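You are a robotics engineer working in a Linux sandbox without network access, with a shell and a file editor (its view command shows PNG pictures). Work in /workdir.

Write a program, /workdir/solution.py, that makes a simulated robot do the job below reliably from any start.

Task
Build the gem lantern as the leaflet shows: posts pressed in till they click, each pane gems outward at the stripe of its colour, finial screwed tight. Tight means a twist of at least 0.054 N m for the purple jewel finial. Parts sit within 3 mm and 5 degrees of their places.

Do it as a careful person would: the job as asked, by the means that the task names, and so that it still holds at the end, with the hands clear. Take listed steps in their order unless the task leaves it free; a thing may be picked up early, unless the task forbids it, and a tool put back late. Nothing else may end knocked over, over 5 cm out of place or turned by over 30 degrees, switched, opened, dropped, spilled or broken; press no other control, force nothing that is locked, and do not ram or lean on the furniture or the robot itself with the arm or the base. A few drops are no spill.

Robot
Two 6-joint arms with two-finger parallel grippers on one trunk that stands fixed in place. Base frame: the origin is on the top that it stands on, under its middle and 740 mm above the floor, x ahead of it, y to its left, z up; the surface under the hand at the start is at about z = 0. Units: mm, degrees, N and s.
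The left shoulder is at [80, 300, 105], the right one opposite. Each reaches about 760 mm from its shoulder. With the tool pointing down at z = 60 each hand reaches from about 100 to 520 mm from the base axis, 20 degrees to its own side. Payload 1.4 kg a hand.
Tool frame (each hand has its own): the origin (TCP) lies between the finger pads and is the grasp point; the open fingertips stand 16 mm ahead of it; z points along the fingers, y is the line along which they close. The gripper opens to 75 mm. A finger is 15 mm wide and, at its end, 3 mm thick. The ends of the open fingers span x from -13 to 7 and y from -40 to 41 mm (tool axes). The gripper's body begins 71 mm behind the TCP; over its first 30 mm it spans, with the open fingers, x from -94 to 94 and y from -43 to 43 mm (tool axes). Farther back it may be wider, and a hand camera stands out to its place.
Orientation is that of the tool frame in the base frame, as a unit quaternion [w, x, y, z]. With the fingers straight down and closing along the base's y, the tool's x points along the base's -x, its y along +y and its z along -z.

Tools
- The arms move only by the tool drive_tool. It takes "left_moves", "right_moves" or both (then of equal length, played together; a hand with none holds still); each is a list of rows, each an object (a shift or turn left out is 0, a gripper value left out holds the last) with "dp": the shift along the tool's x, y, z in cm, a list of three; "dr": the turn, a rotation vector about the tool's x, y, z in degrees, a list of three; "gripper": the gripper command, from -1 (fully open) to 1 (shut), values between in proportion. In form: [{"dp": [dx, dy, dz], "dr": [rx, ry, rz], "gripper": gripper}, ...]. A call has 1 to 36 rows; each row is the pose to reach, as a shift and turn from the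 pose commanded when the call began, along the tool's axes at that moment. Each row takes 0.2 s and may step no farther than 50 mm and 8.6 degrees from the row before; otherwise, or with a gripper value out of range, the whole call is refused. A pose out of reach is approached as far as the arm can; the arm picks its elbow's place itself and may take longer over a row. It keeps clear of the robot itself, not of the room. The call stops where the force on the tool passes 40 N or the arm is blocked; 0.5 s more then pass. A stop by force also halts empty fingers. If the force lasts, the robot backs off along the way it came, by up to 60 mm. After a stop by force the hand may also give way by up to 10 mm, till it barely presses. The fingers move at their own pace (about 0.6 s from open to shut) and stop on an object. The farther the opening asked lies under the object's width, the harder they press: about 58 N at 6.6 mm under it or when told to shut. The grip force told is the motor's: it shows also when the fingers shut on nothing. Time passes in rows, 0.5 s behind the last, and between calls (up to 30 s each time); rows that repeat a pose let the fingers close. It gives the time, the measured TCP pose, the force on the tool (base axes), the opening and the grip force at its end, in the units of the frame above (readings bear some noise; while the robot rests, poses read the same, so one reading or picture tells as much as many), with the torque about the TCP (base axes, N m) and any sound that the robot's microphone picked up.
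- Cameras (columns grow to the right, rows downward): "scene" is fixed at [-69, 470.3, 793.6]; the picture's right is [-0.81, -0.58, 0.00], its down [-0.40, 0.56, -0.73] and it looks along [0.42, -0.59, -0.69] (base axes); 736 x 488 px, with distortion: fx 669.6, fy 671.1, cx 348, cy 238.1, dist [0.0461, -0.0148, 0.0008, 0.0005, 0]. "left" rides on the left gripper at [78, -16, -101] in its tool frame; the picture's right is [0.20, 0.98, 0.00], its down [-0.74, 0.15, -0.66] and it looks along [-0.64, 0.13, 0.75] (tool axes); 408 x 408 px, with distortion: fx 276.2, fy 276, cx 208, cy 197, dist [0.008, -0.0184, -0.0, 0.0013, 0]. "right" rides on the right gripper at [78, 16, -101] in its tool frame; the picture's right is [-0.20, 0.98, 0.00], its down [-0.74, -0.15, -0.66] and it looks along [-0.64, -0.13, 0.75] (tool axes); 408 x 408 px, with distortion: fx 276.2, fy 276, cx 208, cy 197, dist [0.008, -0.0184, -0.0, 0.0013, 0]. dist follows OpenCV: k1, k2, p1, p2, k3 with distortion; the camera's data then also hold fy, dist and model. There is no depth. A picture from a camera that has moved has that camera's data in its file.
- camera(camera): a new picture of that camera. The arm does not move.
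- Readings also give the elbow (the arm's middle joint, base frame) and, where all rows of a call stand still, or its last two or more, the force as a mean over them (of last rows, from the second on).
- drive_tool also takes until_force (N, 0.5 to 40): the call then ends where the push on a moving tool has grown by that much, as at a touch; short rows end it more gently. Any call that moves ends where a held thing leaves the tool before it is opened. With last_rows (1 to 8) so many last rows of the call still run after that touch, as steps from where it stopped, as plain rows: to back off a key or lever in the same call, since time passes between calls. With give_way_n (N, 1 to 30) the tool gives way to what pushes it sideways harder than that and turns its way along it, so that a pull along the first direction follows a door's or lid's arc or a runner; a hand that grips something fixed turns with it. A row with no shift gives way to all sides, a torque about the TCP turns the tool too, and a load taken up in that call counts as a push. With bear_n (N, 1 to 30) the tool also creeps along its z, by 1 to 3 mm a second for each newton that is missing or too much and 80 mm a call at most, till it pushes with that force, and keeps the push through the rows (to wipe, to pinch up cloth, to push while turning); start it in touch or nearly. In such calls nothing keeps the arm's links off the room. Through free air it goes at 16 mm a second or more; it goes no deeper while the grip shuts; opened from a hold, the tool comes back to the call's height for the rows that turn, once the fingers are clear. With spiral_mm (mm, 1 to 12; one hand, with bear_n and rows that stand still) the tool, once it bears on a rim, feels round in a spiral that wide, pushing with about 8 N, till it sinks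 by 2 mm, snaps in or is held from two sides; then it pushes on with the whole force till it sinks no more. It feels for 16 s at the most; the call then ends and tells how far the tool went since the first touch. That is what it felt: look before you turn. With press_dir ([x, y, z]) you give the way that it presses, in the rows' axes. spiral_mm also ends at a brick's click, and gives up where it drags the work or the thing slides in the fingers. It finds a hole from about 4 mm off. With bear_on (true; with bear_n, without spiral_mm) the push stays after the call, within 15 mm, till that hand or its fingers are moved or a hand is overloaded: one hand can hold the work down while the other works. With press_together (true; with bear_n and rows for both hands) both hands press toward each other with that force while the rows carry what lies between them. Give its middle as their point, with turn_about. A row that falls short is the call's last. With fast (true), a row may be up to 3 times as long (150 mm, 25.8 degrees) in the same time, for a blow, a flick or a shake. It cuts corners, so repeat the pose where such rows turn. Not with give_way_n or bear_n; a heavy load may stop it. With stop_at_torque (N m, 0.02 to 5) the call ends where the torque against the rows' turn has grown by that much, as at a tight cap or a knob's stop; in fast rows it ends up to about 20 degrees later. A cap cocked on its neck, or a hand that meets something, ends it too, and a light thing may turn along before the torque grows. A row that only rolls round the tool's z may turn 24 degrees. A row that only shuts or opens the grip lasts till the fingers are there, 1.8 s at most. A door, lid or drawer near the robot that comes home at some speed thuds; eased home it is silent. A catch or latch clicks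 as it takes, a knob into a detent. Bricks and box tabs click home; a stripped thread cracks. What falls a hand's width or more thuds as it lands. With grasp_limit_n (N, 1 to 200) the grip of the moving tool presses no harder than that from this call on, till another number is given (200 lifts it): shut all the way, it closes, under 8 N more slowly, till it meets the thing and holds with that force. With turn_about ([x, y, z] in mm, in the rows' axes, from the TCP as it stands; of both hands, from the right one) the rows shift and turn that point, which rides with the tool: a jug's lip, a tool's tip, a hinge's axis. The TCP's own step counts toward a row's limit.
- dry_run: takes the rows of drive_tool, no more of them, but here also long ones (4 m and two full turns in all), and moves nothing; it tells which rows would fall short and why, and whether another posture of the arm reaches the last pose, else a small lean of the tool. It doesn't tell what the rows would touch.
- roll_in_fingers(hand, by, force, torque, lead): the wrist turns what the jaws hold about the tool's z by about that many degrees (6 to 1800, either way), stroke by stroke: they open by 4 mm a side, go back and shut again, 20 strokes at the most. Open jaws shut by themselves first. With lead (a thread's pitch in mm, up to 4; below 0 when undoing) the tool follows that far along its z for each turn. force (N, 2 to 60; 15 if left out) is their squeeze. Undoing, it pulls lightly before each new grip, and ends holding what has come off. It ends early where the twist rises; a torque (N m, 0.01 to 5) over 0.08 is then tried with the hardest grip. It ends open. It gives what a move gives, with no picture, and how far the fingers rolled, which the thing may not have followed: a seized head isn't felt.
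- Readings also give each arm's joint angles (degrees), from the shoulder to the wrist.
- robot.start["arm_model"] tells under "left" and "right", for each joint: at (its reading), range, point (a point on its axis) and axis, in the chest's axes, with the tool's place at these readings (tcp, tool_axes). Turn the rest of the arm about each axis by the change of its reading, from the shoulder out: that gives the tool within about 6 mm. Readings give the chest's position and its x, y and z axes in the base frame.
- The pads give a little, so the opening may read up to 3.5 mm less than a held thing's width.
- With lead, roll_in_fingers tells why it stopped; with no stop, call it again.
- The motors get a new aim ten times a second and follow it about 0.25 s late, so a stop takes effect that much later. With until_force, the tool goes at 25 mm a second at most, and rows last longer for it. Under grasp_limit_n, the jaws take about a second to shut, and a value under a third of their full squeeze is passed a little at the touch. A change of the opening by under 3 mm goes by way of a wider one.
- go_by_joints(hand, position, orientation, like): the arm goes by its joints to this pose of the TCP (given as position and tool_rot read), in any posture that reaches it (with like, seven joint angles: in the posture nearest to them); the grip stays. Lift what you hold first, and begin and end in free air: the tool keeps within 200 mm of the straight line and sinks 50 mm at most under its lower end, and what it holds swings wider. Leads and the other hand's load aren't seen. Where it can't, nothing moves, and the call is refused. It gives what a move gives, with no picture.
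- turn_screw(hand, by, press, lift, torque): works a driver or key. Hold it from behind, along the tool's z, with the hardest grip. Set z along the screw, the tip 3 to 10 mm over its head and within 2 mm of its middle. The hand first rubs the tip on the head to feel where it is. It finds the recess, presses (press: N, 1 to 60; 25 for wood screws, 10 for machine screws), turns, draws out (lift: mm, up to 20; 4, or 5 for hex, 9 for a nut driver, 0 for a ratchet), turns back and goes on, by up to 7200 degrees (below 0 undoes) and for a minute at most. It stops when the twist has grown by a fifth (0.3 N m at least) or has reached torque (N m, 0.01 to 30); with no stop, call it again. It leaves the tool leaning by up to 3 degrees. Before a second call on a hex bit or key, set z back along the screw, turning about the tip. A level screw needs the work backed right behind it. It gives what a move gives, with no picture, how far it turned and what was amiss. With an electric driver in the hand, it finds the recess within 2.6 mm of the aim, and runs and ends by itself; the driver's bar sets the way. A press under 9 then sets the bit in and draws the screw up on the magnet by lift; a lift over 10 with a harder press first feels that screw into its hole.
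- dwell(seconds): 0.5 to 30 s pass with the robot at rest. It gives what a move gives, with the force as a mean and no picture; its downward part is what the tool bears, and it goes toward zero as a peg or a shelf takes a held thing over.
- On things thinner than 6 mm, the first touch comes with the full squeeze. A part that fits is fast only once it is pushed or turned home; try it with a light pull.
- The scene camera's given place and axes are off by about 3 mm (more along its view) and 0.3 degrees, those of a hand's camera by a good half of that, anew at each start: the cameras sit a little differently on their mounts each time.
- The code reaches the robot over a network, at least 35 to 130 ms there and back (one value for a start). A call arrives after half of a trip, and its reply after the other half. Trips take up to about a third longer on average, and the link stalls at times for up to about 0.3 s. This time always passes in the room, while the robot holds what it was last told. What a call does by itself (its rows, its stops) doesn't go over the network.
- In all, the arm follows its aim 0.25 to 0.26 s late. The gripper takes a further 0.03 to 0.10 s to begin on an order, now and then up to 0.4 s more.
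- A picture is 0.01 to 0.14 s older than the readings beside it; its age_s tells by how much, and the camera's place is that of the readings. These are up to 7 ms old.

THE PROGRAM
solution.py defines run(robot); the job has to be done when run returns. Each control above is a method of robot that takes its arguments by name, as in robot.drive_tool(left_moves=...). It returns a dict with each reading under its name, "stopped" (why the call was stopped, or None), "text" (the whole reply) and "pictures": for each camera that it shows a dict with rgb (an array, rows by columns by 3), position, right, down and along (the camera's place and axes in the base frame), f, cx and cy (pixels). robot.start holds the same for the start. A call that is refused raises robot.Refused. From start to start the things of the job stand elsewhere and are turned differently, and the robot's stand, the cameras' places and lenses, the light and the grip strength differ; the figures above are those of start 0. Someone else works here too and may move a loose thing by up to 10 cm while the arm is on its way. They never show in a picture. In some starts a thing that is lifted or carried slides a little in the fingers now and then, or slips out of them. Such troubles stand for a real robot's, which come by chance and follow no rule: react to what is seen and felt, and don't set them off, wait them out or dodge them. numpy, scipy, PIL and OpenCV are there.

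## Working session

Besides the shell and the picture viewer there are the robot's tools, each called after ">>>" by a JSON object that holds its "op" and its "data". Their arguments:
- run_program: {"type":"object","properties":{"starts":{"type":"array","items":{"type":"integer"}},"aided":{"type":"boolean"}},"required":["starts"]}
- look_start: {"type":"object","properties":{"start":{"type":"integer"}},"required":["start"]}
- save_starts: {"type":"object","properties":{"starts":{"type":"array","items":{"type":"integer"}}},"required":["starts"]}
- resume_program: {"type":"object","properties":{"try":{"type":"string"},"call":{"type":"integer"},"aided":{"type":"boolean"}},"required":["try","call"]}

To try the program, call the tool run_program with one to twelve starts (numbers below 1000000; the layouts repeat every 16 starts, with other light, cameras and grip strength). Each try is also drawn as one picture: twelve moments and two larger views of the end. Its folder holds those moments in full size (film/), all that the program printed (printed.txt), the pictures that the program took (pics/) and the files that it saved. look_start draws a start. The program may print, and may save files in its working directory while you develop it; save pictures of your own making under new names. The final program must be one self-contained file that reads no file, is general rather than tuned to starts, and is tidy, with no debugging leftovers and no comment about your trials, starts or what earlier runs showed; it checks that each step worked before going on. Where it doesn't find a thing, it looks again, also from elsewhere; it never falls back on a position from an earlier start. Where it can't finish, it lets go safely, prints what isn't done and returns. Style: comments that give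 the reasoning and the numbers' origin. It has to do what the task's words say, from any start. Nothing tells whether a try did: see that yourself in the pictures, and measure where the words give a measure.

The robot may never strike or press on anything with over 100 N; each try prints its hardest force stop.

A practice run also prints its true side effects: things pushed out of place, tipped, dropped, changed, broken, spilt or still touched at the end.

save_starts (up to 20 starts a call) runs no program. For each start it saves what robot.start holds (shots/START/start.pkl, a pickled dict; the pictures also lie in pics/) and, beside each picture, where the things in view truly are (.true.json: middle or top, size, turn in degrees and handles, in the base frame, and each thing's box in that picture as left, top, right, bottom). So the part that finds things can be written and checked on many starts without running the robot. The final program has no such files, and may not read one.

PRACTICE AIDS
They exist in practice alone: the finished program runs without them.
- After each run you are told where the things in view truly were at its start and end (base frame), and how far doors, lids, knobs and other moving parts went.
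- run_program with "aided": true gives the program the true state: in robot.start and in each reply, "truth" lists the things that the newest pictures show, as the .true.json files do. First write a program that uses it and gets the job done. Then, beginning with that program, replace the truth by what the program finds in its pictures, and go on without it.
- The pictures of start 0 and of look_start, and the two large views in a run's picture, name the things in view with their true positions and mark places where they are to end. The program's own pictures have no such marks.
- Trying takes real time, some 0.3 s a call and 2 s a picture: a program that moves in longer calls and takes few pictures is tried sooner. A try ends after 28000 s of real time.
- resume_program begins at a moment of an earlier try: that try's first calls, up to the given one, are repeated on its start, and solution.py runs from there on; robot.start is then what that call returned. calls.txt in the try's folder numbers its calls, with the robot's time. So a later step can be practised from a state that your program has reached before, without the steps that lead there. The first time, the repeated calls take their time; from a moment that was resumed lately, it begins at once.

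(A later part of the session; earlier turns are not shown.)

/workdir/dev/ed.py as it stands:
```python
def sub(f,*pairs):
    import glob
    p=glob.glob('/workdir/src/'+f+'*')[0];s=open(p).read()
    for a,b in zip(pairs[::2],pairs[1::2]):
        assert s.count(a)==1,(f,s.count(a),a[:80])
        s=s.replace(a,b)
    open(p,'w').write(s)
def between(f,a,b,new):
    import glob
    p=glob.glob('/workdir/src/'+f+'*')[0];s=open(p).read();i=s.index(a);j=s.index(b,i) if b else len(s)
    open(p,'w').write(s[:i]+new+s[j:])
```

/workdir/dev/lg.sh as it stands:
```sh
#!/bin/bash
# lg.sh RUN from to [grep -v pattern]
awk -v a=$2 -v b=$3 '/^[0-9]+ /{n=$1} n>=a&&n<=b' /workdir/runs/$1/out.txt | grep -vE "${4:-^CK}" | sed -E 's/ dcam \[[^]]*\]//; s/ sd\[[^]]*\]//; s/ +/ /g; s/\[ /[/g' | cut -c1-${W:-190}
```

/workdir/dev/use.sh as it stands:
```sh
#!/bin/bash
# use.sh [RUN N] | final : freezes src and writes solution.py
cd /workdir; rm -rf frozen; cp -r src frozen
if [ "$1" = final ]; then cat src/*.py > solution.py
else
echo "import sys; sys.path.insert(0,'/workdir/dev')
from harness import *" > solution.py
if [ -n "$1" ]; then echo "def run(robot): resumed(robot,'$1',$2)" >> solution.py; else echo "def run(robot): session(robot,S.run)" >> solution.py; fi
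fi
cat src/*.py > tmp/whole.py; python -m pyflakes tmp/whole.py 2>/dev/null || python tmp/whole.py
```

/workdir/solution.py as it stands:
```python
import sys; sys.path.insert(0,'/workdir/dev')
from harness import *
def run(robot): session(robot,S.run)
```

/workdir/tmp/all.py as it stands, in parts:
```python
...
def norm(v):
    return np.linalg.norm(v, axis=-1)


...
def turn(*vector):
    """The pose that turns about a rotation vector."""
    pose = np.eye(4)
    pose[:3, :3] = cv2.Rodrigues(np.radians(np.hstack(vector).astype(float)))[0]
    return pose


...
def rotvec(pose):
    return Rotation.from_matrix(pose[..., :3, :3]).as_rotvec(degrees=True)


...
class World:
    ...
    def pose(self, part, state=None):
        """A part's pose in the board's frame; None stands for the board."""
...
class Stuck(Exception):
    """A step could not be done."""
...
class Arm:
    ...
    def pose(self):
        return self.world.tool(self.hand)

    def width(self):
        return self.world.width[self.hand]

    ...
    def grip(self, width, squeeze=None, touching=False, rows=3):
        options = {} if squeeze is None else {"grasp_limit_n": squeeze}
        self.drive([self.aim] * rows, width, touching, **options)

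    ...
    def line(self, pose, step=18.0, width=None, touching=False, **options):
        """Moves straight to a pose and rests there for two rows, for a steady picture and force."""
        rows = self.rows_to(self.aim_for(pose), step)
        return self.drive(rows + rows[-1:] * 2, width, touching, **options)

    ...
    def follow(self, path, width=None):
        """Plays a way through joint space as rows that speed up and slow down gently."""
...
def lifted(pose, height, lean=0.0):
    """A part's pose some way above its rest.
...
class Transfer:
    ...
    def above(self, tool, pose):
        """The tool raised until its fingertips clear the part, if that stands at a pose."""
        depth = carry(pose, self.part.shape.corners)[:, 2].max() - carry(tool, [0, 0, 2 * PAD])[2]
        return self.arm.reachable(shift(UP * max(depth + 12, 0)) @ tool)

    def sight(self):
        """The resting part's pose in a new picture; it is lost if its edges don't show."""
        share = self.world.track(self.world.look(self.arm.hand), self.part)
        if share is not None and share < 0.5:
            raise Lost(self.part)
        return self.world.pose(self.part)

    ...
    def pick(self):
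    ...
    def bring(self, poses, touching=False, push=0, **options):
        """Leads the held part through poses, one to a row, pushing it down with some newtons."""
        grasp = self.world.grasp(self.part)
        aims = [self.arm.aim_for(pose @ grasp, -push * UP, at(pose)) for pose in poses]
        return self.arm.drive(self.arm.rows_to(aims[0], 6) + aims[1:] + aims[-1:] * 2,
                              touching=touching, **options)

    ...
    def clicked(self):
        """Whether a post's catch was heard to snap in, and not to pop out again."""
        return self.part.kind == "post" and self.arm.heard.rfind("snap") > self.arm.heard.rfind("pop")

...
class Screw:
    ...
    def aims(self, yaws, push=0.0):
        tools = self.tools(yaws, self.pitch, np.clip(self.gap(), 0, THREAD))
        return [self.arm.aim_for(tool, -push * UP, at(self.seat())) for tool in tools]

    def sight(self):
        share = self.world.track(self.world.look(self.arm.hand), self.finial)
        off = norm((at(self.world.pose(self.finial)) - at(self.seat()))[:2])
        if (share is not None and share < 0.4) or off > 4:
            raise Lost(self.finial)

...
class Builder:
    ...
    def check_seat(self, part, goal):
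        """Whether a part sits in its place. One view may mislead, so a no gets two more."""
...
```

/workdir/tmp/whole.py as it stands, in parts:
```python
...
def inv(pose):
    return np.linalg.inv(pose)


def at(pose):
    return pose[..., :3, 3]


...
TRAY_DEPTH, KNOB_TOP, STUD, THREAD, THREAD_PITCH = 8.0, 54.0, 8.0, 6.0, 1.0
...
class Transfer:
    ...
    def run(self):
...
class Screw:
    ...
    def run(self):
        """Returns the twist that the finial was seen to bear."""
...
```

```bash
cd /workdir; dev/lg.sh 043_start158 184 207 'own|roof|finial'
```

```text
184 PIC left pick>sight>look
 plinth 0.97 [0.1 -0.2 33. ] r[0. 0. -0.] 
 board 0.78 
 yellow pane 0.79 [95.3 189.5 9. ] r[-1.5 -0. 179.6] 
 yellow pane 0.79 [95.2 190.1 9.4] r[-1.4 -0.5 179.7] 
 yellow pane 0.78 [95.1 190.9 9.5] r[-1.4 -0.8 179.9] 
185 L pick>settle>line 3 t372 [405.2 87.7 83.6] F [1.6 -1.3 0.4] tz 0.01 w 16.2 g0 
186 L pick>settle>line 3 t373 [404.9 85.4 83.2] F [2. -1. 0.3] tz -0.02 w 16.2 g0 
187 L pick>grip 6 grasp_limit_n=200 t375 [404.5 85.6 83.2] F [0.2 -0. 0.1] tz 0.12 w 3.7 g53 
188 L lift>bring 11 t378 [405.3 84.4 117.1] F [-1.7 1.1 -1.4] tz 0.00 w 3.7 g53 
 TRUE yellow gem pane [95. 188. 92.] -90.0 2
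189 L seat_pane>hover>travel>follow 31 t385 [402.5 87.8 120. ] F [1.7 -1.1 -0.1] tz -0.01 w 3.7 g53 
 TRUE yellow gem pane [94. 192. 95.] 89.0 0
190 PIC left seat_pane>hover>watch>look
 board 0.82 
191 PIC scene seat_pane>hover>look
 plinth 0.98 [0. -0.2 33. ] r[0. 0. -0.] 
 board 0.87 
192 L seat_pane>thread_pane>settle>line 4 t387 [404.6 88.2 113.6] F [2.2 -1.3 0.4] tz 0.01 w 3.7 g53 
 TRUE yellow gem pane [96. 190. 88.] 91.0 6
193 L seat_pane>thread_pane>settle>line 3 t388 [404.5 88.9 112.8] F [1.6 -1.4 0.4] tz 0.02 w 3.7 g53 
194 L seat_pane>thread_pane>settle>line 3 t389 [404.2 88.6 113.7] F [0.3 0. 0.1] tz -0.01 w 3.7 g53 
195 L seat_pane>thread_pane>settle>line 3 t390 [403.8 88.9 112.2] F [1. -0.5 0.3] tz -0.02 w 3.7 g54 
 TRUE yellow gem pane [95. 191. 87.] 90.0 6
196 L seat_pane>thread_pane>through>bring 6 t392 [404.5 89.2 104.2] F [0.9 -0.6 -0.2] tz -0.04 w 3.7 g53 
 TRUE yellow gem pane [96. 191. 79.] 90.0 6
 strain at 21.6: -0.3 slack 0.1 [0.3 -3.3 21.4]
197 L put_back>rise>bring 9 t395 [403.7 84.6 118.2] F [-2.2 0.9 -0.9] tz 0.00 w 3.7 g53 
 TRUE yellow gem pane [96. 190. 93.] 90.0 1
198 L put_back>seat_pane>hover>travel>follow 31 t402 [405.1 87.8 119.1] F [0.9 -0.6 0. ] tz 0.00 w 3.7 g52 
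 TRUE yellow gem pane [94. 192. 94.] -89.0 2
199 PIC left put_back>seat_pane>hover>watch>look
 plinth 0.94 [0.1 -0.1 33. ] r[0. 0. -0.] 
 board 0.88 
200 PIC scene put_back>seat_pane>hover>look
 plinth 0.97 [0. -0.2 33. ] r[0. 0. -0.] 
 board 0.87 
201 L put_back>seat_pane>thread_pane>settle>line 4 t403 [403.9 89.4 111.9] F [2. -1.5 0.6] tz -0.01 w 3.7 g53 
 TRUE yellow gem pane [92. 190. 87.] -90.0 6
202 L put_back>seat_pane>thread_pane>settle>line 3 t405 [404.4 89.4 112.2] F [-1.1 0.4 -1.1] tz -0.01 w 3.7 g53 
203 L put_back>seat_pane>thread_pane>through>bring 6 t406 [405.1 89.6 105. ] F [-0.7 -0.3 0.3] tz 0.00 w 3.7 g53 
 TRUE yellow gem pane [93. 190. 81.] -90.0 6
 strain at 21.6: 1.5 slack 0.0 [-0.7 3.9 23. ]
204 L put_back>seat_pane>thread_pane>through>bring 26 t412 [404.7 88. 93.6] F [1.9 -1.5 -0. ] tz -0.01 w 3.7 g53 
 TRUE yellow gem pane [93. 191. 69.] -90.0 2
 strain at 12.0: -0.9 slack 0.0 [-0.6 -2.2 11.1]
205 L put_back>seat_pane>thread_pane>lower>line 6 t414 [403.9 86. 90.1] F [0. 0.4 0.4] tz 0.00 w 3.7 g53 
 TRUE yellow gem pane [93. 191. 65.] -90.0 2
 strain at 6.0: 1.7 slack 0.0 [0.4 -0.3 7.5]
206 PIC left put_back>seat_pane>slide_pane>watch>look
 plinth 0.95 [0.1 -0.1 33. ] r[0. 0. -0.] 
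 board 0.91 
207 L put_back>seat_pane>slide_pane>bring 18 until_force=10 t419 [404.2 86.4 88.8] F [-0.3 0.1 0.2] tz -0.01 w 3.7 g53 
```

```bash
cd /workdir/dev; python - <<'E'
from ed import sub
sub('85','''        """Gets the part past the rim of its spot, by short pecks or else by feeling round."""
        depth, self.arm.heard = self.spot.depth, ""
        drift = np.zeros(2)
        for retry in RETRIES:
''','''        """Gets the part past the rim of its spot by short pecks.

        Feeling round may drag the plinth along, so it waits until a peck has missed twice.
        """
        depth, self.arm.heard = self.spot.depth, ""
        drift = np.zeros(2)
        for misses, retry in enumerate(RETRIES, 1):
''','''            if feel:
''','''            if feel and misses >= 2:
''')
E
cat t51.py; python t51.py | tail -8; cd ..; for r in 152:344 153:362 161:310 163:357; do n=${r#*:}; echo == $r; dev/lg.sh 043_start${r%:*} $((n-2)) $((n+1)) 'own|^CK' | head -20; done
```

```text
import glob,re,sys
n=0;seen=set()
for d in sorted(glob.glob('/workdir/runs/0*')):
    try: L=open(d+'/out.txt').read().split('\n')
    except: continue
    if any('TEST' in l for l in L) or not L[0].startswith((' ','1 ')): continue
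    if sum(l.startswith('PLAN') for l in L)>=1: seen.add(d.split('start')[-1]);n+=1
    part=None;k=0
    for i,l in enumerate(L):
        if l.startswith('PLAN'): part=l.split('[')[0][5:];k+=1
        if 'held thing left' in l: print(d.split('/')[-1],part,l.split()[0],l.split()[2],re.search(r'row \d+',l).group(),[x.strip()[5:] for x in L[i+1:i+3] if 'TRUE' in x])
print(n,len(seen))
025_start70 post 2  102 seat_post>hover>travel>follow row 13 []
027_start100 finial  343 seat_finial>hover>travel>follow row 11 ['purple jewel finial [ -26. -280.   25.] 175.0 0']
027_start99 post 3  205 put_back>hover>travel>follow row 13 []
028_start48 roof  324 hover>travel>follow row 8 ['black lantern roof [ -72. -233.   40.] -38.0 0']
035_start291 yellow pane  280 seat_pane>hover>travel>follow row 11 ['yellow gem pane [ 30. 210.  11.] -67.0 90']
037_start129 finial  352 seat_finial>hover>travel>follow row 13 ['purple jewel finial [  45. -208.   25.] 100.0 0']
043_start163 roof  355 lift>bring row 10 []
105 98
== 152:344
342 PIC right pick>sight>look
 finial 0.03 [-121.4 -377.9 2.8] r[-1.8 -0.4 33.8] 
 finial 0.03 [-121.4 -377.9 2.8] r[-1.8 -0.4 33.8] 
 finial 0.02 [-121.4 -377.9 2.8] r[-1.8 -0.4 33.8] 
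343 R back_off>grip 3 t619 [183.9 -584.7 61.8] F [-0.9 1.1 -0.3] tz 0.02 w 42.3 g0 
344 R back_off>line 3 t620 [183.9 -584.8 61.8] F [-1. 0.8 -0.3] tz -0.02 w 42.3 g0 
! Lost the finial; looking for it
345 PIC scene check_loose_parts>check_plinth>look
 plinth 1.00 [-0.3 -1. 33. ] r[0. 0. 1.] 
 board 0.90 
 roof 0.89 [-0.3 -0.9 125.7] r[-0.2 -0.1 91.1] 
 roof 0.89 [-0.8 -0.4 125.3] r[-0. -0.5 91.2] 
 roof 0.89 [-1. -0.3 125.6] r[0.1 -0.5 91.2] 
== 153:362
360 PIC right pick>sight>look
 TRUE purple jewel finial [-36. -524. 16.] 154.0 0
 board 0.94 
 finial 0.03 [-13.4 -439. 2.2] r[1.4 -0.9 41.3] 
 finial 0.03 [-13.4 -439. 2.2] r[1.4 -0.9 41.3] 
 finial 0.04 [-13.4 -439. 2.2] r[1.4 -0.9 41.3] 
361 R back_off>grip 3 t705 [296. -643.8 62. ] F [-0.8 1.2 0. ] tz -0.01 w 42.1 g0 
362 R back_off>line 3 t706 [296. -643.8 62. ] F [-0.7 1.1 -0.2] tz 0.00 w 42.1 g0 
! Lost the finial; looking for it
363 PIC scene check_loose_parts>check_plinth>look
 plinth 0.96 [-0.2 -0.5 33. ] r[0. 0. -0.] 
 board 0.91 
 roof 0.90 [0.2 -0.1 125.5] r[0.1 -0.1 89.8] 
== 161:310
308 PIC right pick>sight>look
 roof 0.13 [-144.7 -281.2 8.1] r[-4. -0.4 26.2] 
 roof 0.12 [-144.7 -281.2 8.1] r[-4. -0.4 26.2] 
 roof 0.12 [-144.7 -281.2 8.1] r[-4. -0.4 26.2] 
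309 R back_off>grip 3 t585 [162. -495. 97.7] F [0.5 -0.7 0.1] tz -0.02 w 46.7 g0 
310 R back_off>line 3 t586 [162.1 -495.3 98.9] F [0.1 0.5 0.1] tz 0.02 w 46.7 g0 
! Lost the roof; looking for it
311 PIC scene check_loose_parts>check_plinth>look
 plinth 0.97 [-1.4 0.5 33. ] r[0. 0. -0.6] 
 board 0.91 
 finial 0.78 [-1.8 -368.5 11.1] r[-6.3 6.5 -12.3] 
 finial 0.78 [-2.1 -368.8 11.1] r[-6.4 7.1 -12.4] 
 finial 0.78 [-2.2 -369.3 11.2] r[-6.2 8.2 -13.3] 
== 163:357
355 R lift>bring 10 t709 [195.4 -317.7 88.7] F [-0. 0.4 -1.4] tz 0.03 w 0.1 g42 STOP stopped in row 10 (right hand): the held thing left the tool; the commanded pose is now the measured one 
356 R back_off>grip 3 t710 [195.4 -317.6 88.7] F [-0.2 0.1 -0. ] tz -0.03 w 45.6 g0 
357 R back_off>line 4 t712 [195.9 -317.5 95.4] F [0.7 -0.1 -0.9] tz -0.03 w 45.6 g0 
! Lost the roof; looking for it
358 PIC scene check_loose_parts>check_plinth>look
 plinth 1.00 [-0.5 0.1 33. ] r[0. 0. -0.1] 
 board 0.93 
 finial 0.82 [-50.3 -493.4 14.7] r[-8.3 56.6 99.4] 
 finial 0.82 [-50.2 -493.5 14.7] r[-8.3 56.6 99.3] 
 finial 0.82 [-50.1 -493.5 14.7] r[-8.5 56.6 99.2] 
```

```bash
cd /workdir/dev; grep -l crack ../runs/04*/out.txt; grep -ho 'heard: .*' ../runs/04[23]*/out.txt | sort | uniq -c; python - <<'E'
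from ed import sub
sub('40','''    # Standard deviations: mm and degrees for poses, degrees for joints.
''','''    # Standard deviations: mm and degrees for poses, degrees for joints. They cover what the robot's
    # description gives: hands 2 to 6 degrees off, and cameras about 3 mm and 0.3 degrees.
''','''        The estimate changes only where that share is at least `least`.
''','''        The estimate changes only where that share is at least `least`: grain and shadows alone
        supply up to about half of the edges.
''','''            # A match farther off may be a neighbour that looks the same.
''','''            # A match farther off may be a neighbour that looks the same: posts stand 50 mm apart.
''')
sub('60','''        for first in range(0, len(aims), 36):
            steps = inv(self.aim) @ np.array(aims[first:first + 36])
''','''        for first in range(0, len(aims), CALL_ROWS):
            steps = inv(self.aim) @ np.array(aims[first:first + CALL_ROWS])
''','''MM_PER_DEGREE = np.array([7, 7, 6, 4, 3, 2.5])  # roughly how far each joint moves the hand
''','''MM_PER_DEGREE = np.array([7, 7, 6, 4, 3, 2.5])  # roughly how far each joint moves the hand
CALL_ROWS, ROW_MM, ROW_DEGREES = 36, 32.0, 7.5  # drive_tool allows 36 rows of 50 mm and 8.6 degrees
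''','norm(spin) / 7.5)','norm(spin) / ROW_DEGREES)',
'''np.max([norm(at(steps)) / 32, norm(rotvec(steps)) / 7,''','''np.max([norm(at(steps)) / ROW_MM, norm(rotvec(steps)) / ROW_DEGREES,''')
sub('90','''    STEP = 7.5  # degrees a row
''','','np.arange(105, -106, -self.STEP)','np.arange(105, -106, -ROW_DEGREES)','int(turned / self.STEP)','int(turned / ROW_DEGREES)',
'''            for count in range(int(2 * 360 * THREAD / THREAD_PITCH / span)):
''','''            # Twice the strokes that the thread needs, as the pads lose part of each turn.
            for count in range(int(2 * 360 * THREAD / THREAD_PITCH / span)):
''')
sub('85','''        for limit in (12, 22):  # a first stop may be joint friction
''','''        for limit in (12, 22):  # a first stop may be joint friction, which reads as up to 15 N
''','''        if not -3 < arm.width() - self.grip.width < 4:
''','''        if not -3 < arm.width() - self.grip.width < 4:  # the pads give by about 3 mm
''','''        """Lowers the part gently; tells whether it got there without meeting anything."""
''','''        """Lowers the part gently; tells whether it got there without meeting anything.

        Friction alone leaves the hand up to 2 mm short, a rim at least a peck's 3.5 mm.
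        """
''')
sub('70','''    return best[1] if best[0] > 1.3 else None
''','''    return best[1] if best[0] > 1.3 else None  # one stripe alone scores 1 at the most
''')
E
python - <<'E'
import numpy as np
# largest row step in follow(), as a share of the nominal one
m=0
for r in np.arange(0.01,40,0.01):
    s=np.r_[0.3,0.65,np.ones(max(int(r)-1,0)),0.7,0.4,0.15];m=max(m,s.max()/s.sum()*r)
print(m)
E
cd ..; dev/use.sh final; awk 'length>110{print FILENAME": "FNR}' solution.py; python -m pycodestyle --max-line-length=110 solution.py 2>&1 | head; wc solution.py
```

```text
      1 heard: pop
     78 heard: snap
      2 heard: snap stopped in row 3 (left hand): it sank and bears again, or is held from two sides; the commanded pose is now the measured one
      1 heard: snap stopped in row 3 (right hand): it sank and bears again, or is held from two sides; the commanded pose is now the measured one
0.994776119402985
python3.13: No module named pycodestyle
  2404  13903 115200 solution.py
```

```bash
cd /workdir; grep -n 'heard: pop' runs/0[34]*/out.txt | cut -c1-200; f=$(grep -l 'heard: pop' runs/04[23]*/out.txt); n=$(grep 'heard: pop' $f | cut -d' ' -f1); dev/lg.sh $(basename $(dirname $f)) $((n-6)) $((n+8)) 'own|^CK'
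```

```text
runs/037_start129/out.txt:365:149 R seat_post>bring 8  t270 [ 359.3 -164.1  127.1] F [ 0.6  0.  -0.6] tz 0.05 w 17.4 g57  heard: pop
runs/037_start129/out.txt:367:151 R seat_post>bring 12  t276 [ 359.1 -164.5  127.5] F [-0.7 -0.  -1.1] tz 0.02 w 17.4 g56  heard: pop
runs/043_start160/out.txt:356:147 R seat_post>bring 8  t270 [ 357.9 -161.7  125.4] F [ 0.5  0.  -1.1] tz 0.00 w 17.3 g58  heard: pop
141 R seat_post>enter>lower>line 6 t259 [356.9 -160.2 133.1] F [0.5 -0.6 2. ] tz 0.04 w 17.3 g59 
 strain at 8.5: 0.6 slack 0.0 [0.3 -0. 8.4]
142 R seat_post>enter>lower>line 4 t260 [357. -160.1 130.7] F [-0.1 0. 0.1] tz -0.01 w 17.3 g58 
 strain at 5.0: 1.1 slack 0.0 [0.4 -0.2 6. ]
143 R seat_post>lower>line 5 t262 [356.9 -160.1 126.7] F [1.4 0.2 0.2] tz -0.01 w 17.3 g58 
 strain at 0.5: 1.6 slack 0.0 [0.4 -0.2 2. ]
144 R seat_post>bring 6 t263 [356.7 -162.9 123.9] F [0.1 2.4 0.7] tz 0.00 w 17.3 g58 
145 R seat_post>bring 6 t265 [357. -161.1 126.6] F [1.3 0.3 0. ] tz 0.00 w 17.3 g58 
146 R seat_post>bring 8 t267 [356.6 -163.1 122.5] F [-2.4 0.7 2.9] tz 0.01 w 17.3 g58 heard: snap
147 R seat_post>bring 8 t270 [357.9 -161.7 125.4] F [0.5 0. -1.1] tz 0.00 w 17.3 g58 heard: pop
148 R seat_post>bring 12 t273 [356. -164.3 121.4] F [0.9 3. 12.2] tz 0.03 w 17.3 g58 heard: snap
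149 R seat_post>bring 11 t275 [358.1 -162.3 124. ] F [-0.4 0.8 -3.6] tz -0.11 w 17.3 g58 
150 R release>grip 3 t277 [358.1 -162.4 125.2] F [1.2 0.9 -0.4] tz -0.01 w 34.1 g0 
151 R release>line 8 t279 [359.7 -161.6 158.2] F [-0.3 0.3 -0.2] tz 0.00 w 34.1 g0 
152 PIC right release>sight>look
 plinth 0.97 [0.3 0. 33. ] r[0. 0. -0.2] 
 board 1.00 
 post 3 0.96 [46. 44.8 33.6] r[-0. 0.1 89. ] 
153 PIC scene check_loose_parts>check_plinth>look
 plinth 0.97 [0.6 -0.2 33. ] r[0. 0. -0.3] 
 board 0.91 
 roof 0.92 [-91.3 -242.6 9.1] r[-0.5 -0.4 49.5] 
 finial 0.79 [-74.6 -386.8 10.1] r[0.4 -0.4 7.8] 
 finial 0.79 [-74.7 -386.6 10. ] r[0.5 0.1 7.6] 
 finial 0.83 [-75.3 -386.6 10.1] r[0.5 0.2 0.9] 
PLAN post 4 [('right', 0.9, 15)]
154 R pick>travel>follow 36 t288 [287.2 63.6 162.4] F [-1.4 -4. -1.8] tz 0.01 w 34.1 g0 
155 R pick>travel>follow 8 t290 [257.1 114.4 155.1] F [-0.6 -2.2 -0.8] tz 0.01 w 34.1 g0 
```

```bash
cd /workdir/dev; python - <<'E'
from ed import sub
sub('85','''                self.bring([pose], True, force)
                self.bring([pose], True)
        if not self.clicked():
            raise Stuck(f"{self.part.name} doesn't click")
        self.part.fast = True
''','''                self.bring([pose], True, force)
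                # A caught post has sunk by about 2 mm; easing off to the old height would draw it out.
                self.bring([lifted(pose, -2) if self.clicked() else pose], True)
        if not self.clicked():
            raise Stuck(f"{self.part.name} doesn't click")
''','''        depth, self.arm.heard = self.spot.depth, ""
        drift = np.zeros(2)
''','''        depth, drift = self.spot.depth, np.zeros(2)
''','''    def run(self):
        try:
            self.pick()
''','''    def run(self):
        self.arm.heard = ""
        try:
            self.pick()
''','''        arm.line(self.above(arm.pose(), rest), 10)
        self.sight()
''','''        arm.line(self.above(arm.pose(), rest), 10)
        part.fast = part.fast or self.clicked()
        self.sight()
''')
sub('95','''        return part.kind == "post" or self.check_seat(part, goal)
''','''        return part.fast if part.kind == "post" else self.check_seat(part, goal)
''')
E
cd ..; dev/use.sh
```

```text
(no output)
```

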